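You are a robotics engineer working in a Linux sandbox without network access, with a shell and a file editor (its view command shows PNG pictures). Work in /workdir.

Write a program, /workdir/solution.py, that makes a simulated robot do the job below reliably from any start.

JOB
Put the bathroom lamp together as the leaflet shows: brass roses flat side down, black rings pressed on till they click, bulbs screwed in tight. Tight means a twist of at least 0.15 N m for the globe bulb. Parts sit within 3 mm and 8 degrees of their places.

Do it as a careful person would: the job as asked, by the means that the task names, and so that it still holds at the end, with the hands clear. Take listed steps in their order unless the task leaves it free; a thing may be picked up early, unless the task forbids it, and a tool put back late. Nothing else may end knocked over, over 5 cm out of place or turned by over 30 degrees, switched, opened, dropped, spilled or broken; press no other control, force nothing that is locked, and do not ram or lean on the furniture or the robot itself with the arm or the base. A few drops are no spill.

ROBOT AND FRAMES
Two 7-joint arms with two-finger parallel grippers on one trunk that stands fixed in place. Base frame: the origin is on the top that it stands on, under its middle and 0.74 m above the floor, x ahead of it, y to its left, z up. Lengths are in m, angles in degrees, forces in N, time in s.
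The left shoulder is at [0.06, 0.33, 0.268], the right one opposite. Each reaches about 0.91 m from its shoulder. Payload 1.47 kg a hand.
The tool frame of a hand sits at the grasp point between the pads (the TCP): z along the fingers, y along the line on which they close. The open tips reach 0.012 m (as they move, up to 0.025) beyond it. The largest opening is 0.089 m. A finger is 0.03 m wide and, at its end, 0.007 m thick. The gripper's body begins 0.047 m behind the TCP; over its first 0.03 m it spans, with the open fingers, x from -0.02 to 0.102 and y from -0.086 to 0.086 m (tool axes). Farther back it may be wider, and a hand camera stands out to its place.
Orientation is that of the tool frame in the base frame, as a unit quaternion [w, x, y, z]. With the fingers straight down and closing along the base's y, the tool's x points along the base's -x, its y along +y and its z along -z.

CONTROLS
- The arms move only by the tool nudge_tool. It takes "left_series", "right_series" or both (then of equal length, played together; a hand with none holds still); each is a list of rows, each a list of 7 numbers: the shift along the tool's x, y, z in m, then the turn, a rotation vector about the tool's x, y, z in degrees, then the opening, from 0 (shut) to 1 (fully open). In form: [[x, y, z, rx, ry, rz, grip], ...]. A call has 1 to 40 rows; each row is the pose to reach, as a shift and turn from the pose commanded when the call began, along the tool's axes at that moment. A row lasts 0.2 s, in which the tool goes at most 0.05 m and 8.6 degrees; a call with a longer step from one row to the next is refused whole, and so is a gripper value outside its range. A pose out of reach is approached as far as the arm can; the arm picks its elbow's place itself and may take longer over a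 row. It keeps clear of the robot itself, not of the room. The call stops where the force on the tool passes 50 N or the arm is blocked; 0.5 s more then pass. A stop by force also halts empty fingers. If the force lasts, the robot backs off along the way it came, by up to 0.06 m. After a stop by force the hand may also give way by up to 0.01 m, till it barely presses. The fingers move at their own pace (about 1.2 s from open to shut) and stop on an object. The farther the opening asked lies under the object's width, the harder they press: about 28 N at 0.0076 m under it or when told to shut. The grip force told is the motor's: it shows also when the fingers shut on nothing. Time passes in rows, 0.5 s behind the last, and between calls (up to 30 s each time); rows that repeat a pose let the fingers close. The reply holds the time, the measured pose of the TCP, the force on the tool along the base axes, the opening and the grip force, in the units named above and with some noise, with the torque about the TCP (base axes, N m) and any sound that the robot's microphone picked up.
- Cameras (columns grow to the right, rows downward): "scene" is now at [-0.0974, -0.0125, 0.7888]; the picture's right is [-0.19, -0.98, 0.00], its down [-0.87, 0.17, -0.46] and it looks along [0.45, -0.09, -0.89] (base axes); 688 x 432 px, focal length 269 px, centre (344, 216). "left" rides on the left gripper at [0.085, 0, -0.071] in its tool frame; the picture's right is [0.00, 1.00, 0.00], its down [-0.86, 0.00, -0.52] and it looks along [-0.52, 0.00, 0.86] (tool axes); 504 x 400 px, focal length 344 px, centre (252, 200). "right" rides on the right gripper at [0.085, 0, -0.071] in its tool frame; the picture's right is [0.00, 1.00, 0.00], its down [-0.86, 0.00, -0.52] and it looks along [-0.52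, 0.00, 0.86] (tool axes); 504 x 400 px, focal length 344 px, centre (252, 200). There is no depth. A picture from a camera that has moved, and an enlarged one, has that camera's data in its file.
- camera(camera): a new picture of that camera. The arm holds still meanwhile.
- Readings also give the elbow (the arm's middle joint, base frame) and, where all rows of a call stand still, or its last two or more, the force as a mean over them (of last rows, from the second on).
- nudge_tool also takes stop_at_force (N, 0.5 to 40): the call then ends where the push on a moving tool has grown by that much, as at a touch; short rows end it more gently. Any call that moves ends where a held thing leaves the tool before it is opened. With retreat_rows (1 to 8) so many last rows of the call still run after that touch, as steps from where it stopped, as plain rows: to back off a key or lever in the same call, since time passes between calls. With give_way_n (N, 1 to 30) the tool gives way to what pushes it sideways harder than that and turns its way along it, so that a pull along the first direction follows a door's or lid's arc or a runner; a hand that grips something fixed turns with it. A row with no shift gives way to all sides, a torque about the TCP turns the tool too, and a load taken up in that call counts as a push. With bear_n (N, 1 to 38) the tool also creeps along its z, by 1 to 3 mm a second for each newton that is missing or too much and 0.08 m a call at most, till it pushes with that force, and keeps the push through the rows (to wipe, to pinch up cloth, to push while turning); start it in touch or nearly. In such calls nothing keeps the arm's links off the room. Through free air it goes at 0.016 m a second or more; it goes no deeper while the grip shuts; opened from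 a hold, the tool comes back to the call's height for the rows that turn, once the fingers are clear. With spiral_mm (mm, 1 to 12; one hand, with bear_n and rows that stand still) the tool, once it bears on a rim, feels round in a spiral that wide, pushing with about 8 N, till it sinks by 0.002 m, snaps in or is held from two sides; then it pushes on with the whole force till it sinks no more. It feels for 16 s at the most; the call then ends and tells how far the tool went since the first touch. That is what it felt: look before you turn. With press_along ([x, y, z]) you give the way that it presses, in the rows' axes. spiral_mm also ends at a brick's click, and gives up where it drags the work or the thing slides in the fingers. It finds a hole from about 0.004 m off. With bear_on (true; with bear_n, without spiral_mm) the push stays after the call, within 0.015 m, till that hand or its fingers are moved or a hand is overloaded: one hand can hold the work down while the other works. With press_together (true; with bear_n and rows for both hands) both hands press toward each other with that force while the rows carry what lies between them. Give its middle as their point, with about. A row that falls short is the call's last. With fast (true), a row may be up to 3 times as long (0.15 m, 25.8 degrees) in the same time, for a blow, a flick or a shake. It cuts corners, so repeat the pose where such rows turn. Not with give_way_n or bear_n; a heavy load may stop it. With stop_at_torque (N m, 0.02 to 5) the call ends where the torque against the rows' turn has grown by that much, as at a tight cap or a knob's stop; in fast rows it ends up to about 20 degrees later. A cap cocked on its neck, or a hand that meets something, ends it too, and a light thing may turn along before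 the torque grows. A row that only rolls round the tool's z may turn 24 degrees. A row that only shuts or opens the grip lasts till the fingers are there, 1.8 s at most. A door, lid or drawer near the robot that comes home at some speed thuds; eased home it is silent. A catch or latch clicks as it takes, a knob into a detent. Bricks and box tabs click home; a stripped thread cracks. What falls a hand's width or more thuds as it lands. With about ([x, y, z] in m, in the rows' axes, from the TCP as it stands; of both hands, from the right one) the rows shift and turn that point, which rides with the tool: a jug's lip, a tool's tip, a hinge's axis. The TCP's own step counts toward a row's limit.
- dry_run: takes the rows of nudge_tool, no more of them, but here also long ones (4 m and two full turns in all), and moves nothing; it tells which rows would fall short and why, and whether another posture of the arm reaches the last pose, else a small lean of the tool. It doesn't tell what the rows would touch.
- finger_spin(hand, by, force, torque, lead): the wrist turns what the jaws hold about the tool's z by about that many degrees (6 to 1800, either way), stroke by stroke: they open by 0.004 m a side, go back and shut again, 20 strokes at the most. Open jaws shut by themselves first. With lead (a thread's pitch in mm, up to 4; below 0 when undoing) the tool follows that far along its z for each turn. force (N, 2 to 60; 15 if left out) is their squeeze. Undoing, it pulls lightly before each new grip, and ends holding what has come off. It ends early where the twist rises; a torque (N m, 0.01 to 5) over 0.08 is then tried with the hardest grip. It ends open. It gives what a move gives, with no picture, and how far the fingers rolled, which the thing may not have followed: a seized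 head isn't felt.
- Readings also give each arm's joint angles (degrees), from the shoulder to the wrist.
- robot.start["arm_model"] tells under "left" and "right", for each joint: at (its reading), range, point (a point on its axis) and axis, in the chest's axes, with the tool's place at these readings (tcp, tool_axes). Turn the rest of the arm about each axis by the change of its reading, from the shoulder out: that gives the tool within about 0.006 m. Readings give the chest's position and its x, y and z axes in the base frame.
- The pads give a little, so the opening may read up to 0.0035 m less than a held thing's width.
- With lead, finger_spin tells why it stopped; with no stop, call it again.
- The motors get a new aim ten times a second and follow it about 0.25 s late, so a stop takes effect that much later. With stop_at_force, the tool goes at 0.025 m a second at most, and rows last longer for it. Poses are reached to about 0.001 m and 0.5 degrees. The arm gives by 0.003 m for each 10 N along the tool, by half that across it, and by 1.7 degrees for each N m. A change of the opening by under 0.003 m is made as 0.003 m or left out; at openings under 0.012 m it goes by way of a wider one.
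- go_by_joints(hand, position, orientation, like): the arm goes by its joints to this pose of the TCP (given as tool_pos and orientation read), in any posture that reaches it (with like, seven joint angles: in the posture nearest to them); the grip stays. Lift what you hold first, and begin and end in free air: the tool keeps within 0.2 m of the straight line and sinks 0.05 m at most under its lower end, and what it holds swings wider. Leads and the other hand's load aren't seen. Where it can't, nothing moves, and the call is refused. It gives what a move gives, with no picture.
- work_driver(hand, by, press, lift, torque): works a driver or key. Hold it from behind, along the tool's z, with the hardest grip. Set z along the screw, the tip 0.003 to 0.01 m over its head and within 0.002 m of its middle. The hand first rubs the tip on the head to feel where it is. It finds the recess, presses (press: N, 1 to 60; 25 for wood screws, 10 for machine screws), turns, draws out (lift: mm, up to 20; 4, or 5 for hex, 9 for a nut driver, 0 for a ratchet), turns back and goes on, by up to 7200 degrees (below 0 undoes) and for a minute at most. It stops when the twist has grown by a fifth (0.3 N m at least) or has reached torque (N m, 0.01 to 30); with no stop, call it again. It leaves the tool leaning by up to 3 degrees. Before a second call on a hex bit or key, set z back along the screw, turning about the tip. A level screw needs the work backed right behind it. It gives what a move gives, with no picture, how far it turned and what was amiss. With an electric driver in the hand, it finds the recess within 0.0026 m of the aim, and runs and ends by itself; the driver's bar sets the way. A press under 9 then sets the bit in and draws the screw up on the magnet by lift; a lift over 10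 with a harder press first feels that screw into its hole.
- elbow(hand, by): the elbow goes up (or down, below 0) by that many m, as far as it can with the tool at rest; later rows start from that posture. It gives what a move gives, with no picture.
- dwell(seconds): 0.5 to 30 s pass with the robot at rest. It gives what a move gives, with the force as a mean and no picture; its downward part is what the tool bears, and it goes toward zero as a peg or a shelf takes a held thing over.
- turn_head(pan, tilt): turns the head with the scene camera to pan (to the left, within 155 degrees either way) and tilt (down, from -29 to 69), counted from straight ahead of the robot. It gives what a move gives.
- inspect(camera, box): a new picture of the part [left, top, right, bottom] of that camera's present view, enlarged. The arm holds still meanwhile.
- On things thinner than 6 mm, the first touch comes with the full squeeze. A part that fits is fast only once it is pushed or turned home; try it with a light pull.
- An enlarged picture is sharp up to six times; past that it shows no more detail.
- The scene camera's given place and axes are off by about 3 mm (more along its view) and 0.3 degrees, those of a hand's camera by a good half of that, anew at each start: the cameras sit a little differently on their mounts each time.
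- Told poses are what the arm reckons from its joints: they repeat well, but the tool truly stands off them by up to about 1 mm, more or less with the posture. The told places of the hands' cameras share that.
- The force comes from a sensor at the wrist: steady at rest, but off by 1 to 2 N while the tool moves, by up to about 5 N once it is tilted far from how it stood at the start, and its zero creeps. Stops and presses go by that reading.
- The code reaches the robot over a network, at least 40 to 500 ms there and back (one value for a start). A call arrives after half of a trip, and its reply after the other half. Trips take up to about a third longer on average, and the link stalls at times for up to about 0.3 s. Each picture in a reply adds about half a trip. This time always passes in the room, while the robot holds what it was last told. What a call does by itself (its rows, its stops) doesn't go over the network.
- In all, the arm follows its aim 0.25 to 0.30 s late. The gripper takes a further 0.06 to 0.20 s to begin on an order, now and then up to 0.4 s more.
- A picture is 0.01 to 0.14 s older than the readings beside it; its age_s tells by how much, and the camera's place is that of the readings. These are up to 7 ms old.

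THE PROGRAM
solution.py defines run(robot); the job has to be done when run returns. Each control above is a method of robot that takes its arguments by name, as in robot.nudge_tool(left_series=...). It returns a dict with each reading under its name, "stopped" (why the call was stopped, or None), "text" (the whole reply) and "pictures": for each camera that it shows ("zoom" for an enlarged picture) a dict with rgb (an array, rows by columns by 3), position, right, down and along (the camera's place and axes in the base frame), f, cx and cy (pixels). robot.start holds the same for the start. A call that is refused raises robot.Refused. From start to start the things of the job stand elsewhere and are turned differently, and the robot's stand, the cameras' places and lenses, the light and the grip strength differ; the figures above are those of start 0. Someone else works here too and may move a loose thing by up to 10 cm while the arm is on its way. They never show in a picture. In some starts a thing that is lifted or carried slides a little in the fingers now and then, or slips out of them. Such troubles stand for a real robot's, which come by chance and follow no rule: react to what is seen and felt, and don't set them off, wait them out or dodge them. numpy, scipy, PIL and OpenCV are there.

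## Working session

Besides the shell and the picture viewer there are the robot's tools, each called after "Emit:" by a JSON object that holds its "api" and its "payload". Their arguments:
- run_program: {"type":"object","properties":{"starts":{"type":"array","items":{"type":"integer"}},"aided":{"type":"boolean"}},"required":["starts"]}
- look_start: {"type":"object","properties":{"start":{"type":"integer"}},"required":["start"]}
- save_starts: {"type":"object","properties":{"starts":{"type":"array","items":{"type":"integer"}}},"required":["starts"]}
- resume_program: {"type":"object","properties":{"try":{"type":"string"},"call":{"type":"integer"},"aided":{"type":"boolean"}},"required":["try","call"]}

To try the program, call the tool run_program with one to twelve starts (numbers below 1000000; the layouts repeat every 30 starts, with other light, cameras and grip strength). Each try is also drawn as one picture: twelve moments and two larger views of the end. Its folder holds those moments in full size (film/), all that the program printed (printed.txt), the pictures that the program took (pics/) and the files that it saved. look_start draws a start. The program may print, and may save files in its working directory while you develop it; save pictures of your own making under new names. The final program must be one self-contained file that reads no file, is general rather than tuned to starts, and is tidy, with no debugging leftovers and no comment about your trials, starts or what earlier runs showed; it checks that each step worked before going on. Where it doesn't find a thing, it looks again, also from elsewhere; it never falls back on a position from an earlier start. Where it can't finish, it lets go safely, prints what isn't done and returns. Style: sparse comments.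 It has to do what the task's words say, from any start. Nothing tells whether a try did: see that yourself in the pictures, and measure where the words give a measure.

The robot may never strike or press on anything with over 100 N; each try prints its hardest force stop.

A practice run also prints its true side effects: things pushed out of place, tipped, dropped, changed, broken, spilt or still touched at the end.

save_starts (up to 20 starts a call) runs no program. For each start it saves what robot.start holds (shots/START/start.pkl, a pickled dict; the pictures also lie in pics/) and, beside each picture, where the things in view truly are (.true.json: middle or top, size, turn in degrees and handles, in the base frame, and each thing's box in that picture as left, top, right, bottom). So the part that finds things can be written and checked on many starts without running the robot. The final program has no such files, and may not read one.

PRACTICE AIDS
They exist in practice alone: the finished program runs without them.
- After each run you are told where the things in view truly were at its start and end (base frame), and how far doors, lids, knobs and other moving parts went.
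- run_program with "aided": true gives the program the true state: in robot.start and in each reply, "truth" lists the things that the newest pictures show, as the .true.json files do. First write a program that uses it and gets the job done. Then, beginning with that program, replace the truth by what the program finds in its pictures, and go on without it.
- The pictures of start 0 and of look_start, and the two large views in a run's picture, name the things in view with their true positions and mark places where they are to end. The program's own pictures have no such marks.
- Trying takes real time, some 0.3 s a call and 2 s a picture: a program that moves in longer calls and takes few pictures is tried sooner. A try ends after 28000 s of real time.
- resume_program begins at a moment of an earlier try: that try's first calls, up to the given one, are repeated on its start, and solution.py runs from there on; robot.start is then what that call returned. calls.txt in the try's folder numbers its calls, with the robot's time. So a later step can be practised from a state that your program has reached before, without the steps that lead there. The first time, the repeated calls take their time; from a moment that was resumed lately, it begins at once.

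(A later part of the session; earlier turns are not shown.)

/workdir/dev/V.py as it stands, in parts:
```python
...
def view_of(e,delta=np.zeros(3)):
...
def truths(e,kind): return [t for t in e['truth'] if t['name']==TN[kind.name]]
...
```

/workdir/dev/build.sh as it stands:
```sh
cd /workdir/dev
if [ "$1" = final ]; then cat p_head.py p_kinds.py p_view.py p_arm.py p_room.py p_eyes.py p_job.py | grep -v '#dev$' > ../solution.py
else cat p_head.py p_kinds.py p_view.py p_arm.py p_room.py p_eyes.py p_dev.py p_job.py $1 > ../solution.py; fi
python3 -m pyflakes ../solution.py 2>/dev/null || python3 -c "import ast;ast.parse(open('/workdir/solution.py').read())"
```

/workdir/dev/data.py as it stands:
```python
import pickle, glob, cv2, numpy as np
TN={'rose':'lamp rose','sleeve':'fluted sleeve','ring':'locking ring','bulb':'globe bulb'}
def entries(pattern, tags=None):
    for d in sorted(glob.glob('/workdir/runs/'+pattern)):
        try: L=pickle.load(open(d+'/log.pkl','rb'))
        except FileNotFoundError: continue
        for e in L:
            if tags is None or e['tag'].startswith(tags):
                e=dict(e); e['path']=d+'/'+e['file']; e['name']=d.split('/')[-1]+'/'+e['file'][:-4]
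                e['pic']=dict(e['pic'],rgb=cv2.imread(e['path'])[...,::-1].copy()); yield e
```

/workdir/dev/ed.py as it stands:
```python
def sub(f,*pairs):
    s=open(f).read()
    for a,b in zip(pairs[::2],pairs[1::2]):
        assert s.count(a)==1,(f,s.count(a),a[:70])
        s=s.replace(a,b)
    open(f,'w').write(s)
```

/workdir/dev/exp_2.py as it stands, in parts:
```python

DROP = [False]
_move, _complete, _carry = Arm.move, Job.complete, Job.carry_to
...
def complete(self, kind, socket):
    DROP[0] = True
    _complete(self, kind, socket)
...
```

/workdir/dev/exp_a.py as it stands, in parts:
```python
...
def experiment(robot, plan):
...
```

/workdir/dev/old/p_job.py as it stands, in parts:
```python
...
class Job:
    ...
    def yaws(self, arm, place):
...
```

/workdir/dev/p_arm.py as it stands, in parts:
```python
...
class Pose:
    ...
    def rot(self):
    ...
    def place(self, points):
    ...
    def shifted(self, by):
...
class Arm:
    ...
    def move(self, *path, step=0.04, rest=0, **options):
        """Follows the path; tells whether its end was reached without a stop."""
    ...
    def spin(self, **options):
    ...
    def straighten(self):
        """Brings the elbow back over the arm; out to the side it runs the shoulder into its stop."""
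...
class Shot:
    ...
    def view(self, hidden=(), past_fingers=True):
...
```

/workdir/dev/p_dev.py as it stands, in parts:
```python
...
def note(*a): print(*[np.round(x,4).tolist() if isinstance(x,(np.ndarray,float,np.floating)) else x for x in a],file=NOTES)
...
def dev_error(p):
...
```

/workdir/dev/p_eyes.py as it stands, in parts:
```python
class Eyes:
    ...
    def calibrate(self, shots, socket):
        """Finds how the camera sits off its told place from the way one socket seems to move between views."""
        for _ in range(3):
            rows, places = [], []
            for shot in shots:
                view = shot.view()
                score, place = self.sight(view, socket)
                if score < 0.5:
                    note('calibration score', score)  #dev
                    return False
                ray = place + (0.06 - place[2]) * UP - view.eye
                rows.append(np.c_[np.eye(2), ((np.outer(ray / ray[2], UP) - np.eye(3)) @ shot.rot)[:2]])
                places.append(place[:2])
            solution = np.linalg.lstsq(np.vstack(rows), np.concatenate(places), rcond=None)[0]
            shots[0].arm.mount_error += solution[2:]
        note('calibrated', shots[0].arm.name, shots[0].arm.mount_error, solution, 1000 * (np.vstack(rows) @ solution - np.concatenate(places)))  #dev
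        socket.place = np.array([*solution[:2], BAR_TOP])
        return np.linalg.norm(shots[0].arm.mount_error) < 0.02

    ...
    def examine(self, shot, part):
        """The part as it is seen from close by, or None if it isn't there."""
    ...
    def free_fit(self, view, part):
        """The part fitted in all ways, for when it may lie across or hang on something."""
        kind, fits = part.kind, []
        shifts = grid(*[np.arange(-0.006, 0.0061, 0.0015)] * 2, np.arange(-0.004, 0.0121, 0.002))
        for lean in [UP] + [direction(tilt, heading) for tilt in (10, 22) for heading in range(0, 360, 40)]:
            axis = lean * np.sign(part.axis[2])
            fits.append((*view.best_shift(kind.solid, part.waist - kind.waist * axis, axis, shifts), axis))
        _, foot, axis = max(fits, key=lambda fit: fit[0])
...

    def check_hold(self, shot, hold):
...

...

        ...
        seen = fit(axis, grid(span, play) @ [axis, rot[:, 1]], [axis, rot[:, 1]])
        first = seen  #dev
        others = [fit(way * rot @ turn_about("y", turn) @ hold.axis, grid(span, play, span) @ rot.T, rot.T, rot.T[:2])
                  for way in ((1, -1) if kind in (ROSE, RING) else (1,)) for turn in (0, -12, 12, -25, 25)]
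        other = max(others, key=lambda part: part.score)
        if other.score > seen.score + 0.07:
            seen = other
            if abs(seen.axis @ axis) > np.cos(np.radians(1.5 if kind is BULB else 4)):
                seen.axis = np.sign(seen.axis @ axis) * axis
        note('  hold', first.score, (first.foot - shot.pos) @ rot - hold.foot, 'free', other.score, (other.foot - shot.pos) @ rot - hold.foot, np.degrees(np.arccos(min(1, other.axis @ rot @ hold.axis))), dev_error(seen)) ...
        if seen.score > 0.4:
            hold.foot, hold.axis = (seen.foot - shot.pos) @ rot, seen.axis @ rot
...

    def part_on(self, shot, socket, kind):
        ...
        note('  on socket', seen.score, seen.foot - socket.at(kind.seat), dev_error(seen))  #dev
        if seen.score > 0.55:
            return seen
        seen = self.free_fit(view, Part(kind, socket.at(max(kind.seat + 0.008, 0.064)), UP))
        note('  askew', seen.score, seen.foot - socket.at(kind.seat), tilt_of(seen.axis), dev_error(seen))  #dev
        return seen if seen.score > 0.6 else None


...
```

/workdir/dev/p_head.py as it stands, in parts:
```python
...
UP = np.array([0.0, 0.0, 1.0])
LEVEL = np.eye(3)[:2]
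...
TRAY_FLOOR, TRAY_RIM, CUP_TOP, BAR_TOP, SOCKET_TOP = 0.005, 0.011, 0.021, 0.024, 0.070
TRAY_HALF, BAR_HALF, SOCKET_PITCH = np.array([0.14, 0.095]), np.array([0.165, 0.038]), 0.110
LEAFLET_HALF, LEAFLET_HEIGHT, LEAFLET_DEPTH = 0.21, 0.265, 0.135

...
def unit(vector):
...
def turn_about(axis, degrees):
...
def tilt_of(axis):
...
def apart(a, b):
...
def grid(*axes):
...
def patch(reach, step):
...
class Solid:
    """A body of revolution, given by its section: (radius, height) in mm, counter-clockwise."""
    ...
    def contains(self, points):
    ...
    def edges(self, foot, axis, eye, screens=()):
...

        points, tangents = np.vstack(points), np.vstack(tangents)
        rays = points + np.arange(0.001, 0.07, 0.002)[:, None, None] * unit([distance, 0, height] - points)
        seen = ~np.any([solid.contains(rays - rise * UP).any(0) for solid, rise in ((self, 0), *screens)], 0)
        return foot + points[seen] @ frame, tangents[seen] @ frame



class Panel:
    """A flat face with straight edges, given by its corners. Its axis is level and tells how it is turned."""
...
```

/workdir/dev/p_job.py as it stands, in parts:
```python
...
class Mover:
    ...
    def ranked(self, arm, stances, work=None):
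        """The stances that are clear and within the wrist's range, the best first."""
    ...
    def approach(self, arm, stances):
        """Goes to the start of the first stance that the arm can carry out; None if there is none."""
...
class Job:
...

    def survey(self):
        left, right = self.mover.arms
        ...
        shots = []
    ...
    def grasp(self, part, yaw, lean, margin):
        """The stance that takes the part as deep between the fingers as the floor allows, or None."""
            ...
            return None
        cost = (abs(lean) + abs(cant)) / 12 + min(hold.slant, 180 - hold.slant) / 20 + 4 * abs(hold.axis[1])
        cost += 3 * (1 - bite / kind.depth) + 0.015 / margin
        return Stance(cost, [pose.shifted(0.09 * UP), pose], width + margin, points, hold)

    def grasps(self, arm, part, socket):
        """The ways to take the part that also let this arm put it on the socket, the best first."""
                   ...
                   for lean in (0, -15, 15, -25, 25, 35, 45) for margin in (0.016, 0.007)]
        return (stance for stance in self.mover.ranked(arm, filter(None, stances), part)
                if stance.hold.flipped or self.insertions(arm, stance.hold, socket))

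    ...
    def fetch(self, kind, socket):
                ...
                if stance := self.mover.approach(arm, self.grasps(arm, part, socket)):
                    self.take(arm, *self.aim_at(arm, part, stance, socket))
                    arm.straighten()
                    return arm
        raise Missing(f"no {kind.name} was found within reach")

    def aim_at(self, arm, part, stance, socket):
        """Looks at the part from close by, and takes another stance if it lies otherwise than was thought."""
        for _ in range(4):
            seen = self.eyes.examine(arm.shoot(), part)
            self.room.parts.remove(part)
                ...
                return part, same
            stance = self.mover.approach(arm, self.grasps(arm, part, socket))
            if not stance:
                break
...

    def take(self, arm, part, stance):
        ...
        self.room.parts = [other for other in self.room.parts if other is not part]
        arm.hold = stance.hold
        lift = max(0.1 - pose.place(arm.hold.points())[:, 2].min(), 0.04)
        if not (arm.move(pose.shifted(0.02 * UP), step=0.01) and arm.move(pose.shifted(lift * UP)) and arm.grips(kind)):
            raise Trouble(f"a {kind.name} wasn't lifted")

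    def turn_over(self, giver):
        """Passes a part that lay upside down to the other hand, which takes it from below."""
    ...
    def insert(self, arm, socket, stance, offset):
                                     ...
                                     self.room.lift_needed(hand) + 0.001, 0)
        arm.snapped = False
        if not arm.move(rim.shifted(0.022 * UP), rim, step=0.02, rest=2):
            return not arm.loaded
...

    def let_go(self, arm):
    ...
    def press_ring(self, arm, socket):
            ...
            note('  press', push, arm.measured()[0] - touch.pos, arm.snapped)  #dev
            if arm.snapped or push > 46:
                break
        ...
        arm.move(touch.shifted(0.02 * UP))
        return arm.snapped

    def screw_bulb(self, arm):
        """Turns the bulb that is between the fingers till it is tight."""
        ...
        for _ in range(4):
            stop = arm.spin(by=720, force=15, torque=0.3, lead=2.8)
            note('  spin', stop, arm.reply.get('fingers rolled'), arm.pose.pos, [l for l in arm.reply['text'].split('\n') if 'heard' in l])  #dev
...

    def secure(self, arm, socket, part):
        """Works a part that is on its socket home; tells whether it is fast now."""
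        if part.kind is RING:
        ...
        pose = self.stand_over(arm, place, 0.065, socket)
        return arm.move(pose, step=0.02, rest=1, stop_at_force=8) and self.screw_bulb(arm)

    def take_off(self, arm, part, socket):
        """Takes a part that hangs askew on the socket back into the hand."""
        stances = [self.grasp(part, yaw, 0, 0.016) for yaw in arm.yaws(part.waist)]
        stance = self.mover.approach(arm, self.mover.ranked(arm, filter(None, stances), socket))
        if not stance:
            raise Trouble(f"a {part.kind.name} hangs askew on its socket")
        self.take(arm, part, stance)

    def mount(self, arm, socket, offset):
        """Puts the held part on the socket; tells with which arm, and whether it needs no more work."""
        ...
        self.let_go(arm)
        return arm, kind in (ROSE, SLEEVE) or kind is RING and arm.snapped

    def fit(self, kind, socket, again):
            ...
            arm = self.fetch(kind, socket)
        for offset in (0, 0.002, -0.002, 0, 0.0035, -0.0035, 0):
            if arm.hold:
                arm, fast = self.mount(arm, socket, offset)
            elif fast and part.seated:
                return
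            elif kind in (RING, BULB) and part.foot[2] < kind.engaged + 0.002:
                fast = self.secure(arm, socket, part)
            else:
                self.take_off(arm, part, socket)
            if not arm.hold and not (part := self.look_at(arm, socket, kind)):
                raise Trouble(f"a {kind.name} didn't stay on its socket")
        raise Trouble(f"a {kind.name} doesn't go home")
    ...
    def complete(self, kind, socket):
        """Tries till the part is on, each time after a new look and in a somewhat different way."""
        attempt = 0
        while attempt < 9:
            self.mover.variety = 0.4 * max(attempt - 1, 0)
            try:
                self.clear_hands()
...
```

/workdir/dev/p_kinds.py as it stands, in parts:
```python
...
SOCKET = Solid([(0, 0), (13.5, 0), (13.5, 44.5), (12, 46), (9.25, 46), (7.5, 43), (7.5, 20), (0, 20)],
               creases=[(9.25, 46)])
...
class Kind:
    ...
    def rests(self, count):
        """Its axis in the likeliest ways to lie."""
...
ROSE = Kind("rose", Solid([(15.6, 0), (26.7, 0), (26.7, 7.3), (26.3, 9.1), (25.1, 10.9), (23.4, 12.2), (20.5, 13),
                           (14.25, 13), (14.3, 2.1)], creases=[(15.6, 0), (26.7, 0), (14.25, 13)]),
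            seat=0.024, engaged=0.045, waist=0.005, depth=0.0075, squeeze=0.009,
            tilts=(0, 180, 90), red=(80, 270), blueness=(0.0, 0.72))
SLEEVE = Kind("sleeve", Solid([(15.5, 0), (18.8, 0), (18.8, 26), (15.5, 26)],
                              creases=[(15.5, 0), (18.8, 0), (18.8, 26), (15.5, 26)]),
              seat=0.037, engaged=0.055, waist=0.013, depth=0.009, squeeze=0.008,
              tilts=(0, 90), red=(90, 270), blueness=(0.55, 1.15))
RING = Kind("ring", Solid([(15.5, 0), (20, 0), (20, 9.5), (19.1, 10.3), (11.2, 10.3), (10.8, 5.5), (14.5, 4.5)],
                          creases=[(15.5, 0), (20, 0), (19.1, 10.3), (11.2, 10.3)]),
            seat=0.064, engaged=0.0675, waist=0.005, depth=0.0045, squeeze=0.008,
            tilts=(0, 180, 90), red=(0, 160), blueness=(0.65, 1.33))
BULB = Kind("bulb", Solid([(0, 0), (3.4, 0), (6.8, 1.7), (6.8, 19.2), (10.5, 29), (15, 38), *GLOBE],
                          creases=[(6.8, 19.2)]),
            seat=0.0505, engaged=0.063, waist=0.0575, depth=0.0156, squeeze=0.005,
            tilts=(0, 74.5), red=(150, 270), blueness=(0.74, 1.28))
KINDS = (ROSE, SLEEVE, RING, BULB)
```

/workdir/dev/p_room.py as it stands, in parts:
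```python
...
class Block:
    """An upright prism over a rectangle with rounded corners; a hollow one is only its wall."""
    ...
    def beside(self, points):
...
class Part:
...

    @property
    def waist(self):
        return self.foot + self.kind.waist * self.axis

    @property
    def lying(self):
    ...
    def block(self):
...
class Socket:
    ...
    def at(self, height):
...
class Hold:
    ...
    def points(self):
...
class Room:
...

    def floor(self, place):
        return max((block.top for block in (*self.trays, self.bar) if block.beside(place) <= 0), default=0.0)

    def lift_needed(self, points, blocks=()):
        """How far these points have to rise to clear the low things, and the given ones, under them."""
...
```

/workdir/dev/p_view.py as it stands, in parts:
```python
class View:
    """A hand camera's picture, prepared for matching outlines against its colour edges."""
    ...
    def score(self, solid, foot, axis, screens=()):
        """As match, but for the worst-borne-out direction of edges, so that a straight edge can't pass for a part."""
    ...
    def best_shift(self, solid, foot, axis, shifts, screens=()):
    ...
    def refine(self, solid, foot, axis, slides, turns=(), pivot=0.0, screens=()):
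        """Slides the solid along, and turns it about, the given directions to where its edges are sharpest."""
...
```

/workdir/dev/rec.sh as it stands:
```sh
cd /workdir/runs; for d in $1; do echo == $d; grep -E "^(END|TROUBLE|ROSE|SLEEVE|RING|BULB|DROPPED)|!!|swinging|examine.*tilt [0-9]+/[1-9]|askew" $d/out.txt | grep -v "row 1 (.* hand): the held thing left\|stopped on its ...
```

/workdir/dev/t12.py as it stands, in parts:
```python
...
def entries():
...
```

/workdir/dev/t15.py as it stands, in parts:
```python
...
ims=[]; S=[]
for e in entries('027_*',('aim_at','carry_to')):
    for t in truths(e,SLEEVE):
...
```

View /workdir/dev/o.png

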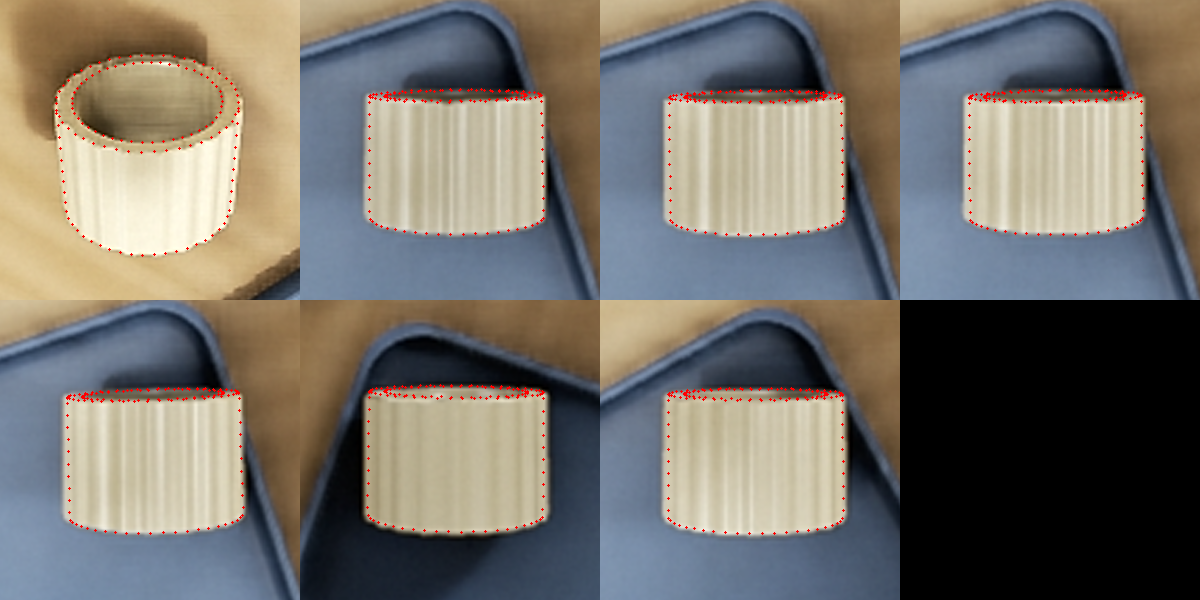

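```bash
cd /workdir/dev; python3 - <<'EOF'
from ed import sub
sub('p_head.py','''        rays = points + np.arange(0.001, 0.07, 0.002)[:, None, None] * unit([distance, 0, height] - points)
        seen = ~np.any([solid.contains(rays - rise * UP).any(0) for solid, rise in ((self, 0), *screens)], 0)
''','''        to_eye = unit([distance, 0, height] - points)
        rays = points + np.arange(0.001, 0.07, 0.002)[:, None, None] * to_eye
        hidden = np.any([solid.contains(rays - rise * UP).any(0) for solid, rise in ((self, 0), *screens)], 0)
        seen = ~hidden & (np.abs(tangents * to_eye).sum(1) * 0 + np.abs((tangents * to_eye).sum(1)) < 0.92)
'''.replace("np.abs(tangents * to_eye).sum(1) * 0 + ",""),'''tangents[seen] @ frame



class Panel''','''tangents[seen] @ frame


class Panel''')
EOF
cat > t16.py <<'EOF'
from V import *
V_=[]
for e in entries('02[3-7]_*',('aim_at','carry_to','look_at')):
    for t in truths(e,SLEEVE):
        c=np.array(t['centre'])
        if apart(c,e['pos'])>0.03 or np.linalg.norm(c-e['pos'])>.14: continue
        if any(apart(np.array(x['centre']),c)<0.012 for x in truths(e,RING)+truths(e,BULB)): continue
        if e['tag']=='carry_to' and e['hold'][0]!='sleeve': continue
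        v=view_of(e,e['delta']) if e['tag']!='carry_to' else View(e['pic'],e['rot']@e['delta'],[])
        if 88<t['tilt']<92 and e['tag']=='aim_at':
            a=max(SLEEVE.rests(2)[1:],key=lambda a:v.best_shift(SLEEVE.solid,c-0.013*a,a,patch(.002,.001))[0]); V_.append(('lying',v,c,a))
        elif t['tilt'] in(0,180): V_.append((e['tag'],v,c,UP))
print(len(V_))
for R,ri,H in [(18.8,15.5,26),(19.1,15.5,26),(19.4,15.5,26),(19.1,15.8,26),(19.4,15.8,26)]:
    sec=[(ri,0),(R,0),(R,H),(ri,H)]; S=Solid(sec,sec); res={}
    for tag,v,c,a in V_[::2]+[x for x in V_[1::2] if x[0]=='lying']:
        f=c-H/2000*a
        scr=[(SOCKET,BAR_TOP-f[2]),(ROSE.solid,0.024-f[2])] if tag=='look_at' else ()
        _,g=v.best_shift(S,f,a,grid(*[np.arange(-.003,.0031,.001)]*2,np.arange(-.004,.0041,.001)),scr)
        g,b=v.refine(S,g,a,np.eye(3),[UP] if tag=='lying' else [],.013,screens=scr)
        res.setdefault(tag,[]).append([(g-f)[2]*1000,apart(g+H/2000*b,c)*1000,v.score(S,g,b,scr)])
    print(R,ri,H,*['| %s dz %.1f±%.1f xy %.1f sc %.2f/%.2f'%(k[:5],np.mean(r,0)[0],np.std(r,0)[0],np.mean(r,0)[1],np.mean(r,0)[2],np.min(r,0)[2]) for k,r in res.items()])
EOF
timeout 550 python3 t16.py
```

```text
157
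18.8 15.5 26 | aim_a dz 1.6±0.5 xy 1.3 sc 0.81/0.74 | look_ dz 1.2±1.2 xy 1.3 sc 0.70/0.60 | carry dz 0.7±0.7 xy 1.1 sc 0.65/0.56 | lying dz 4.0±1.8 xy 0.9 sc 0.82/0.58
19.1 15.5 26 | aim_a dz -0.0±0.7 xy 1.0 sc 0.82/0.75 | look_ dz 0.1±1.1 xy 1.1 sc 0.70/0.61 | carry dz -0.0±0.7 xy 1.0 sc 0.64/0.54 | lying dz 3.1±1.3 xy 0.7 sc 0.86/0.72
19.4 15.5 26 | aim_a dz -1.7±0.8 xy 1.3 sc 0.83/0.76 | look_ dz -0.9±1.1 xy 1.2 sc 0.70/0.61 | carry dz -0.7±0.7 xy 1.6 sc 0.63/0.55 | lying dz 1.7±1.3 xy 0.7 sc 0.86/0.71
19.1 15.8 26 | aim_a dz -1.0±0.7 xy 1.1 sc 0.81/0.74 | look_ dz -0.4±0.9 xy 1.1 sc 0.71/0.60 | carry dz -0.4±0.7 xy 1.2 sc 0.65/0.56 | lying dz 3.2±1.5 xy 0.7 sc 0.86/0.72
19.4 15.8 26 | aim_a dz -2.6±0.9 xy 1.6 sc 0.82/0.76 | look_ dz -1.4±1.0 xy 1.5 sc 0.71/0.62 | carry dz -1.1±0.7 xy 1.8 sc 0.65/0.54 | lying dz 1.7±1.3 xy 0.7 sc 0.87/0.73
```

```bash
cd /workdir/dev; python3 - <<'EOF'
from ed import sub
sub('p_kinds.py','''[(15.5, 0), (18.8, 0), (18.8, 26), (15.5, 26)],
                              creases=[(15.5, 0), (18.8, 0), (18.8, 26), (15.5, 26)]),
              seat=0.037, engaged=0.055, waist=0.013, depth=0.009, squeeze=0.008,''','''[(15.5, 0), (19.1, 0), (19.1, 26), (15.5, 26)],
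                              creases=[(15.5, 0), (19.1, 0), (19.1, 26), (15.5, 26)]),
              seat=0.037, engaged=0.055, waist=0.013, depth=0.009, squeeze=0.0085,''','tilts=(0, 74.5)','tilts=(0, 74.5, 90)')
sub('p_room.py','''    def floor(self, place):
        return max((block.top for block in (*self.trays, self.bar) if block.beside(place) <= 0), default=0.0)
''','''    def floor(self, place):
        blocks = [*self.trays, self.bar, *(Block(socket.place, SOCKET_TOP, 0.012) for socket in self.sockets)]
        return max((block.top for block in blocks if block.beside(place) <= 0), default=0.0)
''')
sub('p_eyes.py','''        first = seen  #dev
        others = [fit(way * rot @ turn_about("y", turn) @ hold.axis, grid(span, play, span) @ rot.T, rot.T, rot.T[:2])
                  for way in ((1, -1) if kind in (ROSE, RING) else (1,)) for turn in (0, -12, 12, -25, 25)]
        other = max(others, key=lambda part: part.score)
''','''        first = seen  #dev
        shifts = grid(span, play, span) @ rot.T
        turned = [fit(way * rot @ turn_about("y", turn) @ hold.axis, shifts, rot.T, rot.T[:2])
                  for way in ((1, -1) if kind in (ROSE, RING) else (1,)) for turn in (0, -12, 12, -25, 25)]
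        if kind is BULB:
            # With its foot hidden behind the globe, a bulb shows nothing of how it is turned.
            turned = [part for part in turned
                      if np.linalg.norm(np.cross(unit(part.foot - view.eye), part.waist - view.eye)) > kind.radius]
        other = max([fit(axis, shifts, rot.T), *turned], key=lambda part: part.score)
''','''        if seen.score > 0.55:
            return seen
        seen = self.free_fit(view, Part(kind, socket.at(max(kind.seat + 0.008, 0.064)), UP))
        note('  askew', seen.score, seen.foot - socket.at(kind.seat), tilt_of(seen.axis), dev_error(seen))  #dev
        return seen if seen.score > 0.6 else None''','''        if seen.score > 0.55 and foot[2] > kind.seat - 0.006:
            return seen
        fits = [self.free_fit(view, Part(kind, socket.at(max(kind.seat + 0.008, 0.064)), UP))]
        if kind is BULB:
            fits += filter(None, [self.examine(shot, Part(kind, socket.at(0.0) - kind.waist * LEVEL[0], LEVEL[0]))])
        fits = [fit for fit in fits if fit.score > 0.6 and fit.foot[2] > kind.seat - 0.006]
        for fit in fits: note('  askew', fit.score, fit.foot - socket.at(kind.seat), tilt_of(fit.axis), dev_error(fit))  #dev
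        return max(fits, key=lambda fit: fit.score, default=None)''',
'''for tilt in (10, 22) for heading in range(0, 360, 40)]''','''for tilt in (10, 22, 35) for heading in range(0, 360, 30)]''')
sub('p_job.py','''        cost = (abs(lean) + abs(cant)) / 12 + min(hold.slant, 180 - hold.slant) / 20 + 4 * abs(hold.axis[1])
        cost += 3 * (1 - bite / kind.depth) + 0.015 / margin
''','''        slant, foot_hidden = min(hold.slant, 180 - hold.slant), kind is BULB and part.lying and hold.axis[0] > 0
        cost = (abs(lean) + abs(cant)) / 12 + slant / 20 + max(slant - 45, 0) / 8 + 4 * abs(hold.axis[1])
        cost += 3 * (1 - bite / kind.depth) + 0.015 / margin + 3 * foot_hidden
''','''        return (stance for stance in self.mover.ranked(arm, filter(None, stances), part)
''','''        work = part if part in self.room.parts else socket
        return (stance for stance in self.mover.ranked(arm, filter(None, stances), work)
''','''        for _ in range(4):
            stop = arm.spin''','''        for _ in range(3):
            stop = arm.spin''','''    def secure(self, arm, socket, part):
        """Works a part that is on its socket home; tells whether it is fast now."""''','''    def secure(self, arm, socket, part, jammed):
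        """Works a part that is on its socket home; tells whether it is fast now."""''',
'''        return arm.move(pose, step=0.02, rest=1, stop_at_force=8) and self.screw_bulb(arm)
''','''        if not arm.move(pose, step=0.02, rest=1, stop_at_force=8):
            return False
        if jammed:
            arm.spin(by=-270, force=25, torque=0.5, lead=-THREAD_PITCH)
        return self.screw_bulb(arm)
''','lead=2.8','lead=THREAD_PITCH','''        stances = [self.grasp(part, yaw, 0, 0.016) for yaw in arm.yaws(part.waist)]
        stance = self.mover.approach(arm, self.mover.ranked(arm, filter(None, stances), socket))
''','''        stance = self.mover.approach(arm, self.grasps(arm, part, socket))
''','''        for offset in (0, 0.002, -0.002, 0, 0.0035, -0.0035, 0):
            if arm.hold:
                arm, fast = self.mount(arm, socket, offset)
            elif fast and part.seated:
                return
            elif kind in (RING, BULB) and part.foot[2] < kind.engaged + 0.002:
                fast = self.secure(arm, socket, part)
            else:
''','''        offsets, worked = iter((0, 0.002, -0.002, 0, 0.0035, -0.0035)), 0
        for _ in range(9):
            if arm.hold:
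                (arm, fast), worked = self.mount(arm, socket, next(offsets, 0)), 0
            elif fast and part.seated:
                return
            elif kind in (RING, BULB) and part.foot[2] < kind.engaged + 0.002 and worked < 2 + fast:
                fast, worked = self.secure(arm, socket, part, fast), worked + 1
            else:
''')
sub('p_head.py','''LEAFLET_HALF, LEAFLET_HEIGHT''','''THREAD_PITCH = 2.8
LEAFLET_HALF, LEAFLET_HEIGHT''')
EOF
sed -n '/    def take(self/,/def turn_over/p' p_job.py | head -5; sed -n '/^BULB.*t 806.7/,/t 1557/p' ../runs/027_start13/out.txt | grep -v "^  \[d.*look_at\|spin\|stance" | cut -c1-170 | head -24; grep -A3 "^BULB.*3729" ../runs/027_start13/out.txt | cut -c1-200
```

```text
    def take(self, arm, part, stance):
        kind, pose = part.kind, stance.poses[-1]
        clear = part.block.top + 0.006 - pose.place(stance.points)[:, 2].min()
        descent = [pose.shifted(z * UP) for z in (0.004, 0.002, 0)]
        if not (arm.move(pose.shifted(clear * UP), rest=1) and arm.move(*descent, step=0.02, rest=1, stop_at_force=8)):
BULB [0.2602, 0.0946, 0.024] t 806.7
  [d083 aim_at]
  examine [0.85, 0.17, 0.27, 0.28] [0.354, -0.3968, 0.005] [0.0, 0.0, 1.0] ERR [0.0, -0.8, 0.0] tilt 0/0
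  gripped 0.0445 16.5 [-0.1, -0.3, 1.0]
DROPPED at [0.3164, -0.177, 0.1652]
TROUBLE the right arm was stopped on its way t 823.9 [0.3164, -0.177, 0.1652]
  [d084 look_down_on]
scan rose  | sleeve  | ring 0.53@0.263,0.063/180 | bulb 0.78@0.179,-0.382 0.77@0.266,-0.389 0.76@0.367,-0.235/74
  [d085 aim_at]
  examine [0.52, 0.51, 0.45, 0.44] [0.3504, -0.2874, 0.0072] [0.2962, 0.917, 0.2672] ERR [2.3, 0.3, -4.1] tilt 74/90
  gripped 0.0435 17.6 [-0.2, -0.2, 0.9]
  [d086 carry_to]
  hold 0.6525 [-0.0007, 0.0003, 0.0002] free 0.8403 [0.0082, -0.0039, 0.0217] 22.9525 ERR [0.6, 7.8, -9.4] tilt 27/65
  socket 0.832 [-0.0003, 0.0009, 0.04] ERR [0.2, -0.3]
  [d087 carry_to]
  hold 0.7533 [-0.0001, -0.0003, 0.0001] free 0.7843 [0.0197, 0.0007, 0.0168] 25.7836 ERR [-1.5, 7.2, -9.2] tilt 27/65
  socket 0.8489 [-0.0, -0.0007, 0.0] ERR [0.2, -1.0]
  inserted -0.0005 [0.0, -1.3, -0.2]
  on socket 0.3539 [-0.0031, 0.0061, 0.003] ERR [-8.2, 21.9, 4.5] tilt 0/77
  askew 0.3275 [-0.0128, -0.0001, 0.0101] 11.4217 ERR [-12.1, 21.1, 10.8] tilt 11/77
  on socket 0.6265 [-0.0005, 0.0006, -0.014] ERR [-5.6, 16.4, -12.4] tilt 0/77
  on socket 0.73 [0.0011, 0.0005, -0.0136] ERR [17.0, 6.2, -12.1] tilt 0/76
  on socket 0.5876 [-0.0001, -0.0003, -0.0134] ERR [-5.2, -15.6, -11.8] tilt 0/75
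  on socket 0.0684 [0.0029, 0.0024, -0.004] ERR [14.8, -9.9, -2.5] tilt 0/77
BULB [0.3213, -0.1168, 0.024] t 3729.1
TROUBLE no bulb was found within reach t 3729.1 [0.2898, -0.0104, 0.1906]
 stance right cost 0.3235 angles [-161.0, 20.0, 0.0] turn 220 wrist 0.3716 open 0.0888 via 0 z 0.3542 t 3729.1
  [d122 look_down_on]
```

```bash
cd /workdir/dev; python3 - <<'EOF'
from ed import sub
sub('p_job.py','''                    self.take(arm, *self.aim_at(arm, part, stance, socket))
                    arm.straighten()
''','''                    self.grab(arm, *self.aim_at(arm, part, stance, socket))
                    self.lift(arm)
                    arm.straighten()
''','''    def take(self, arm, part, stance):''','''    def grab(self, arm, part, stance):''',
'''        arm.hold = stance.hold
        lift = max(0.1 - pose.place(arm.hold.points())[:, 2].min(), 0.04)
''','''        arm.hold = stance.hold

    def lift(self, arm):
        kind, pose = arm.hold.kind, arm.pose
        lift = max(0.1 - pose.place(arm.hold.points())[:, 2].min(), 0.04)
''','''        """Takes a part that hangs askew on the socket back into the hand."""''','''        """Takes a part that doesn't go home back into the hand, unless it holds fast against a light pull."""''',
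'''        self.take(arm, part, stance)
''','''        self.grab(arm, part, stance)
        pose = arm.pose
        if part.kind in (RING, BULB) and not arm.move(pose.shifted(0.008 * UP), step=0.002, rest=2, stop_at_force=4):
            arm.move(pose)
            self.let_go(arm)
        else:
            self.lift(arm)
''','''                self.take_off(arm, part, socket)
''','''                self.take_off(arm, part, socket)
                fast = kind is RING and not arm.hold
''','''        arm.snapped = False
        if not arm.move(rim''','''        if not arm.move(rim''','''            if arm.snapped or push > 46:''','''            if self.clicked or push > 46:''','''        return arm.snapped
''','''        return self.clicked
''','kind is RING and arm.snapped','kind is RING and self.clicked','''        attempt = 0
        while''','''        attempt = 0
        for arm in self.mover.arms:
            arm.snapped = False
        while''','''    def survey(self):''','''    @property
    def clicked(self):
        return any(arm.snapped for arm in self.mover.arms)

    def survey(self):''')
EOF
cat > exp_3.py <<'EOF'


def run(robot):
    experiment(robot, [(ROSE, None, None), (SLEEVE, (0.25, 0.14), (85, 0.055)), (RING, None, None), (BULB, (0.25, -0.16), (40, 0.08))])
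EOF
cat exp_a.py exp_3.py > exp_1.py; sed -i 's/^    DROP\[0\] = True/    DROP[0] = kind in DROPKINDS/; s/^DROP = \[False\]/DROP = [False]; DROPKINDS = (SLEEVE, BULB)/' exp_2.py; sh build.sh exp_2.py
```

```text
(no output)
```

Emit:
{"api": "run_program", "payload": {"starts": [14,15], "aided": true}}

```text
start 14: the program ran to its end; ended at 535 s after 243 calls; force stops 0; side effects: none; picture: runs/028_start14/film.png
truly, at the start (base frame, m): lamp bar middle [0.325, -0.015, 0.035], turned -79.0 degrees; lamp rose middle [0.25, 0.275, 0.012], turned -92.0 degrees; lamp rose middle [0.338, 0.273, 0.012], turned -92.0 degrees; fluted sleeve middle [0.34, 0.358, 0.018], turned -92.0 degrees; lamp rose middle [0.426, 0.27, 0.012], turned -92.0 degrees; fluted sleeve middle [0.428, 0.355, 0.018], turned -92.0 degrees; locking ring middle [0.232, -0.285, 0.01], turned -90.0 degrees; globe bulb middle [0.232, -0.37, 0.045], turned -90.0 degrees; locking ring middle [0.32, -0.285, 0.01], turned -90.0 degrees; globe bulb middle [0.32, -0.37, 0.045], turned -90.0 degrees; locking ring middle [0.408, -0.285, 0.01], turned -90.0 degrees; globe bulb middle [0.408, -0.37, 0.045], turned -90.0 degrees; bathroom lamp leaflet middle [0.567, -0.02, 0.133], turned -90.0 degrees; blue bulb tray middle [0.32, -0.33, 0.011], turned -90.0 degrees; blue sleeve tray middle [0.339, 0.313, 0.006], turned -92.0 degrees
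truly, at the end (base frame, m): lamp bar middle [0.325, -0.015, 0.035], turned -79.0 degrees; lamp rose middle [0.305, 0.093, 0.031], turned -70.0 degrees; fluted sleeve middle [0.451, 0.132, 0.02], turned -142.0 degrees; lamp rose middle [0.324, -0.015, 0.031], turned -133.0 degrees; fluted sleeve middle [0.346, -0.123, 0.05], turned -155.0 degrees; lamp rose middle [0.346, -0.123, 0.031], turned 169.0 degrees; fluted sleeve middle [0.377, 0.033, 0.019], turned -6.0 degrees; locking ring middle [0.232, -0.285, 0.01], turned -90.0 degrees; globe bulb middle [0.232, -0.37, 0.045], turned -90.0 degrees; locking ring middle [0.32, -0.285, 0.01], turned -90.0 degrees; globe bulb middle [0.32, -0.37, 0.045], turned -90.0 degrees; locking ring middle [0.346, -0.123, 0.069], turned -82.0 degrees; globe bulb middle [0.346, -0.123, 0.091], turned -66.0 degrees; blue bulb tray middle [0.32, -0.33, 0.011], turned -90.0 degrees; blue sleeve tray middle [0.339, 0.313, 0.006], turned -92.0 degrees
Not done: the sleeve on the socket at [ 0.33 -0.02], and what goes on it: no sleeve was found within reach
Not done: the sleeve on the socket at [0.31 0.09], and what goes on it: no sleeve was found within reach

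start 15: the program ran to its end; ended at 788 s after 344 calls; force stops 0; side effects: none; picture: runs/028_start15/film.png
truly, at the start (base frame, m): lamp bar middle [0.256, 0.034, 0.035], turned -87.0 degrees; lamp rose middle [0.205, 0.312, 0.012], turned -84.0 degrees; fluted sleeve middle [0.195, 0.396, 0.018], turned -84.0 degrees; lamp rose middle [0.292, 0.321, 0.012], turned -84.0 degrees; fluted sleeve middle [0.283, 0.406, 0.018], turned -84.0 degrees; lamp rose middle [0.38, 0.331, 0.012], turned -84.0 degrees; fluted sleeve middle [0.37, 0.416, 0.018], turned -84.0 degrees; globe bulb middle [0.187, -0.342, 0.045], turned -89.0 degrees; locking ring middle [0.275, -0.256, 0.01], turned -89.0 degrees; globe bulb middle [0.275, -0.341, 0.045], turned -89.0 degrees; locking ring middle [0.363, -0.255, 0.01], turned -89.0 degrees; globe bulb middle [0.363, -0.34, 0.045], turned -89.0 degrees; bathroom lamp leaflet middle [0.517, 0.03, 0.133], turned -90.0 degrees; blue sleeve tray middle [0.288, 0.361, 0.006], turned -84.0 degrees; blue bulb tray middle [0.275, -0.301, 0.011], turned -89.0 degrees
truly, at the end (base frame, m): lamp bar middle [0.257, 0.033, 0.035], turned -90.0 degrees; lamp rose middle [0.256, 0.143, 0.031], turned -70.0 degrees; fluted sleeve middle [0.195, 0.396, 0.018], turned -84.0 degrees; lamp rose middle [0.257, 0.033, 0.031], turned -140.0 degrees; fluted sleeve middle [0.283, 0.406, 0.018], turned -84.0 degrees; lamp rose middle [0.257, -0.078, 0.031], turned 121.0 degrees; fluted sleeve middle [0.257, 0.033, 0.05], turned -66.0 degrees; globe bulb middle [0.187, -0.342, 0.045], turned -89.0 degrees; locking ring middle [0.275, -0.256, 0.01], turned -89.0 degrees; globe bulb middle [0.275, -0.341, 0.045],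 turned -89.0 degrees; locking ring middle [0.257, 0.033, 0.069], turned -67.0 degrees; globe bulb middle [0.257, 0.033, 0.091], turned -26.0 degrees; blue sleeve tray middle [0.288, 0.361, 0.006], turned -84.0 degrees; blue bulb tray middle [0.275, -0.301, 0.011], turned -89.0 degrees
Not done: the sleeve on the socket at [ 0.26 -0.08], and what goes on it: no sleeve was found within reach
Not done: the sleeve on the socket at [0.25 0.14], and what goes on it: no sleeve was found within reach
```

```bash
cd /workdir/dev; sh rec.sh '028_*' 240 | grep -v "^ROSE\|^RING"
```

```text
== 028_start14
SLEEVE 156.1
DROPPED at [0.3592, -0.0708, 0.128]
SLEEVE 240.1
DROPPED at [0.344, 0.0404, 0.1299]
TROUBLE no sleeve was found within reach t 274.9 [0.3349, 0.0952, 0.3542]
TROUBLE no sleeve was found within reach t 290.7 [0.2796, 0.1006, 0.3542]
SLEEVE 290.7
TROUBLE no sleeve was found within reach t 290.7 [0.2796, 0.1006, 0.3542]
TROUBLE no sleeve was found within reach t 319.4 [0.232, 0.1294, 0.3542]
BULB 375.6
DROPPED at [0.3818, -0.3045, 0.1652]
END ['the sleeve on the socket at [ 0.33 -0.02], and what goes on it: no sleeve was found within reach', 'the sleeve on the socket at [0.31 0.09], and what goes on it: no sleeve was found within reach'] 534.5
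== 028_start15
SLEEVE 151.7
TROUBLE the fingers missed a sleeve t 164.7 [0.3707, 0.4153, 0.033]
DROPPED at [0.2884, 0.0151, 0.128]
TROUBLE no sleeve was found within reach t 211.8 [0.2598, 0.0628, 0.3542]
TROUBLE no sleeve was found within reach t 245.4 [0.2042, 0.061, 0.3542]
SLEEVE 245.4
DROPPED at [0.2913, 0.0882, 0.128]
  ex 0.87 [0.3321, 0.0949, 0.0191] ERR [-0.1, -0.4, -0.9] tilt 90/90
SLEEVE 376.0
TROUBLE no sleeve was found within reach t 377.2 [0.2575, 0.0341, 0.16]
TROUBLE no sleeve was found within reach t 410.0 [0.2942, 0.0759, 0.3542]
TROUBLE the other hand missed a ring t 497.9 [0.32, -0.28, 0.27]
TROUBLE the right arm can't bring a ring to its socket t 530.0 [0.2623, -0.021, 0.1249]
BULB 589.7
DROPPED at [0.262, -0.0208, 0.1652]
  ex 0.0 [0.2887, -0.0104, 0.0312] ERR [-114.1, -82.5, 24.9] tilt 74/74
  ex 0.0 [0.2858, -0.0084, 0.0312] ERR [-118.5, -81.6, 24.9] tilt 74/74
  ex 0.7 [0.4117, 0.1286, 0.0072] ERR [1.0, -0.1, 0.9] tilt 74/74
END ['the sleeve on the socket at [ 0.26 -0.08], and what goes on it: no sleeve was found within reach', 'the sleeve on the socket at [0.25 0.14], and what goes on it: no sleeve was found within reach'] 788.3
```

```bash
cd /workdir/runs; sed -n '/^SLEEVE.*t 151.7/,/^BULB/p' 028_start15/out.txt | grep -v "press\|  socket" | sed -E 's/ \| ring.*//; s/wrist [0-9.]+ //' | cut -c1-170 | awk '/^  \[d/{printf "%s", $1; next} {print}'
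```

```text
SLEEVE [0.2629, -0.0757, 0.024] t 151.7
 stance left cost 0.9736 angles [140.0, 0.0, 0.0] turn 125 open 0.0542 via 0 z 0.123 t 153.2
[d018  tipped 0.8037 1.1345 [-0.0002, -0.0001, -0.0008]
  examine [0.82, 0.4, 0.39, 0.43] [0.3707, 0.4153, 0.005] [0.0, 0.0, 1.0] ERR [0.7, -0.7, -0.0] tilt 0/0
  gripped 0.0296 0.1 [-0.5, 0.2, 0.4]
TROUBLE the fingers missed a sleeve t 164.7 [0.3707, 0.4153, 0.033]
 stance left cost 0.0335 angles [150.0, 20.0, 0.0] turn 127 open 0.0888 via 0 z 0.3542 t 166.8
[d019scan rose  | sleeve 0.94@0.355,0.323 0.93@0.285,0.404 0.88@0.199,0.394
 stance left cost 1.0168 angles [124.0, 0.0, -0.0] turn 125 open 0.0542 via 0 z 0.123 t 170.2
[d020  tipped 0.8211 1.3275 [-0.0002, -0.0, -0.0009]
  examine [0.84, 0.28, 0.0, 0.44] [0.3525, 0.324, 0.005] [0.0, 0.0, 1.0] ERR [0.5, -1.0, -0.0] tilt 0/0
  gripped 0.0381 27.7 [-0.5, 0.3, 0.0]
 stance left cost 0.1311 angles [72.0, -0.0, 0.0] turn 135 open 0.0297 via 0 z 0.128 t 193.9
DROPPED at [0.2884, 0.0151, 0.128]
TROUBLE the left arm was stopped on its way t 199.3 [0.2884, 0.0151, 0.128]
 stance left cost 0.0412 angles [72.0, 0.0, 0.0] turn 135 open 0.0888 via 0 z 0.14 t 201.6
[d021  on socket 0.0 [0.0004, -0.0006, -0.003] ERR [-133.6, -165.3, 34.0] tilt 0/0
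 stance left cost 0.364 angles [132.0, 0.0, 0.0] turn 195 open 0.0888 via 0 z 0.14 t 204.3
[d022  on socket 0.0 [0.0035, -0.0032, -0.0029] ERR [-130.5, -167.9, 34.1] tilt 0/0
 stance left cost 0.1806 angles [121.0, 20.0, 0.0] turn 174 open 0.0888 via 0 z 0.3542 t 208.2
[d023scan rose  | sleeve 0.93@0.285,0.404 0.88@0.199,0.394 0.81@0.397,0.087 0.55@0.284,-0.103/90 0.55@0.271,0.164/90
TROUBLE no sleeve was found within reach t 211.8 [0.2598, 0.0628, 0.3542]
 stance left cost 0.5076 angles [182.0, 20.0, 0.0] turn 244 open 0.0888 via 0 z 0.3542 t 211.8
[d024scan rose  | sleeve 0.93@0.285,0.404 0.88@0.199,0.394 0.81@0.397,0.087 0.55@0.284,-0.103/90 0.55@0.271,0.164/90
TROUBLE no sleeve was found within reach t 245.4 [0.2042, 0.061, 0.3542]
SLEEVE [0.2569, 0.034, 0.024] t 245.4
 stance left cost 2.4662 angles [-1.0, 0.0, 0.0] turn 35 open 0.0542 via 0 z 0.118 t 245.4
[d025  tipped 0.7512 0.6462 [-0.0001, -0.0, -0.0003]
  examine [0.75, 0.43, 0.37, 0.28] [0.3976, 0.0892, 0.0] [0.0, 0.0, 1.0] ERR [0.6, 0.2, 0.0] tilt 0/0
  gripped 0.0387 22.5 [-0.4, 0.0, 0.5]
 stance left cost 0.2036 angles [79.0, -0.0, -0.0] turn 135 open 0.0297 via 0 z 0.128 t 292.6
DROPPED at [0.2913, 0.0882, 0.128]
TROUBLE the left arm was stopped on its way t 296.5 [0.2913, 0.0882, 0.128]
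 stance left cost 0.0236 angles [69.0, 0.0, 0.0] turn 125 open 0.0888 via 0 z 0.14 t 298.8
[d026  on socket 0.0 [0.0005, -0.0013, -0.0022] ERR [-62.6, -67.3, 27.8] tilt 0/90
 stance left cost 0.2875 angles [129.0, 0.0, 0.0] turn 185 open 0.0888 via 0 z 0.14 t 301.3
[d027  on socket 0.0 [0.0036, -0.0016, -0.0045] ERR [-59.5, -67.6, 25.5] tilt 0/90
 stance left cost 0.0965 angles [99.0, 20.0, 0.0] turn 139 open 0.0888 via 0 z 0.3542 t 305.3
[d028scan rose  | sleeve 0.92@0.320,0.097/90 0.84@0.195,0.391 0.78@0.281,0.401 0.55@0.284,-0.103/90 0.55@0.271,0.164/90
 stance left cost 9.5424 angles [-22.0, 35.0, 0.0] turn 20 open 0.0542 via 0 z 0.1303 t 308.9
[d029  examine [0.87, 0.88, 0.15, 0.87] [0.3321, 0.0949, 0.0191] [-0.9342, 0.3568, 0.0] ERR [-0.1, -0.4, -0.9] tilt 90/90
  gripped 0.0376 27.3 [0.0, -0.1, 0.6]
 stance left cost 1.8538 angles [-11.0, -55.0, 0.0] turn 48 open 0.0297 via 0 z 0.1143 t 337.1
[d030  hold 0.6561 [-0.0008, -0.0002, -0.0006] free 0.7283 [-0.0035, -0.0007, 0.0021] 0.0 ERR [4.1, -1.1, -2.0] tilt 30/29
  push 0 0.0328 [0.0004, -0.0001, -0.0083] [-0.7, -0.3, 1.1] False
  push 1 0.033 [-0.0011, 0.0001, -0.008] [-0.5, 0.0, 1.0] False
  push 2 0.033 [-0.0008, 0.0003, -0.008] [0.0, -0.2, 0.8] False
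  push 3 0.033 [-0.0005, 0.0002, -0.0081] [-0.9, 0.3, 1.2] False
  push 4 0.0328 [-0.0007, 0.0004, -0.0084] [-0.3, -0.1, 1.2] False
 stance left cost 2.0451 angles [-11.0, -55.0, 0.0] turn 48 open 0.0297 via 0 z 0.1126 t 356.9
[d031  hold 0.7133 [-0.0001, 0.0002, -0.0001] free 0.7074 [0.0003, 0.0003, -0.0005] 0.0 ERR [5.0, -0.5, -1.4] tilt 30/30
  push 0 0.0296 [0.0014, -0.0003, -0.0112] [3.2, -0.8, -1.5] False
  inserted 0.0135 [2.1, 1.2, 0.7]
 stance left cost 0.2125 angles [59.0, 0.0, 0.0] turn 115 open 0.0888 via 0 z 0.14 t 370.3
[d032  on socket 0.7698 [-0.0009, -0.0003, -0.0002] ERR [0.6, -0.2, -0.2] tilt 0/0
SLEEVE [0.2508, 0.1442, 0.024] t 376.0
TROUBLE no sleeve was found within reach t 377.2 [0.2575, 0.0341, 0.16]
 stance left cost 0.1566 angles [49.0, 20.0, 0.0] turn 96 open 0.0888 via 0 z 0.3542 t 377.2
[d033scan rose  | sleeve 0.84@0.195,0.391 0.78@0.281,0.401 0.55@0.284,-0.103/90 0.55@0.271,0.164/90
TROUBLE no sleeve was found within reach t 410.0 [0.2942, 0.0759, 0.3542]
RING [0.2575, 0.0341, 0.024] t 410.0
 stance right cost 1.3561 angles [-111.0, 0.0, 0.0] turn 125 open 0.056 via 0 z 0.1199 t 41.9
[d034  tipped 0.909 0.6895 [0.0008, 0.0018, 0.0044]
  examine [0.87, 0.51] [0.3625, -0.2551, 0.005] [0.0, 0.0, 1.0] ERR [-0.5, -0.1, 0.2] tilt 0/0
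  gripped 0.0403 27.2 [0.0, -0.2, -0.2]
 stance right cost 0.0938 angles [-83.0, -0.0, -0.0] turn 145 open 0.032 via 0 z 0.1249 t 459.2
[d035  hold 0.6679 [-0.0, 0.0004, 0.001] free 0.7703 [-0.019, 0.0001, -0.0213] 152.4208 ERR [1.0, -17.6, 11.5] tilt 153/0
[d036  hold 0.2052 [0.0064, -0.0007, 0.0123] free 0.6993 [0.02, 0.0, 0.0213] 152.435 ERR [-1.1, 1.2, 0.9] tilt 63/62
TROUBLE the other hand missed a ring t 497.9 [0.32, -0.28, 0.27]
 stance right cost 0.0656 angles [-111.0, 0.0, 0.0] turn 125 open 0.032 via 0 z 0.1199 t 497.9
 stance right cost 0.0336 angles [-121.0, 20.0, 0.0] turn 127 open 0.0888 via 0 z 0.3542 t 507.5
[d037scan rose  | sleeve 0.84@0.195,0.391 0.78@0.281,0.401 0.55@0.284,-0.103/90 0.55@0.271,0.164/90
 stance right cost 1.3083 angles [-111.0, 0.0, 0.0] turn 125 open 0.056 via 0 z 0.1199 t 510.8
[d038  tipped 0.9054 1.5376 [0.0007, 0.0016, 0.0044]
  examine [0.86, 0.51] [0.3628, -0.2557, 0.005] [0.0, 0.0, 1.0] ERR [-0.2, 0.3, 0.2] tilt 0/0
  gripped 0.0403 22.4 [0.0, 0.0, 0.0]
 stance right cost 0.0952 angles [-83.0, -0.0, -0.0] turn 145 open 0.032 via 0 z 0.1249 t 527.1
[d039  hold 0.6618 [0.0, -0.0, -0.0007] free 0.754 [-0.0135, 0.0005, -0.0129] 27.8408 ERR [1.2, -15.1, 12.1] tilt 28/1
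TROUBLE the right arm can't bring a ring to its socket t 530.0 [0.2623, -0.021, 0.1249]
 stance right cost 0.2328 angles [-81.0, 0.0, 0.0] turn 98 open 0.032 via 0 z 0.1075 t 532.0
 stance right cost 0.1247 angles [-78.0, 20.0, 0.0] turn 85 open 0.0888 via 0 z 0.3542 t 541.6
[d040scan rose  | sleeve 0.84@0.195,0.391 0.78@0.281,0.401 0.55@0.284,-0.103/90 0.55@0.271,0.164/90
 stance right cost 1.4315 angles [-119.0, 0.0, 0.0] turn 135 open 0.056 via 0 z 0.1199 t 544.9
[d041  tipped 0.9172 0.8008 [0.0009, 0.0015, 0.0045]
  examine [0.87, 0.5] [0.3611, -0.2406, 0.005] [0.0, 0.0, 1.0] ERR [0.1, 0.4, 0.2] tilt 0/0
 stance right cost 1.3779 angles [-98.0, 0.0, 0.0] turn 115 open 0.056 via 0 z 0.1199 t 552.6
[d042  tipped 0.888 1.0859 [0.0003, 0.0018, 0.0037]
  examine [0.87, 0.53] [0.3609, -0.2412, 0.005] [0.0, 0.0, 1.0] ERR [-0.1, -0.2, 0.2] tilt 0/0
  gripped 0.0408 22.9 [0.3, -0.1, -0.3]
 stance right cost 0.1599 angles [-103.0, -0.0, 0.0] turn 165 open 0.032 via 0 z 0.1249 t 565.3
[d043  hold 0.8013 [0.0, 0.0004, 0.0005] free 0.795 [0.0, 0.0003, 0.0004] 0.6329 ERR [-0.7, -0.5, -1.1] tilt 0/0
  push 0 0.0004 [0.0006, 0.0001, -0.0136] [-0.6, -0.2, 0.7] False
[d044  on socket 0.7423 [0.0007, 0.0013, 0.0019] ERR [-0.7, 1.1, 1.1] tilt 0/0
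 stance right cost 0.2336 angles [-93.0, 0.0, 0.0] turn 155 open 0.022 via 0 z 0.1493 t 576.4
[d045  on socket 0.8225 [0.0004, 0.0005, 0.0001] ERR [-0.0, 0.3, 0.3] tilt 0/0
BULB [0.2556, 0.0338, 0.024] t 589.7
```

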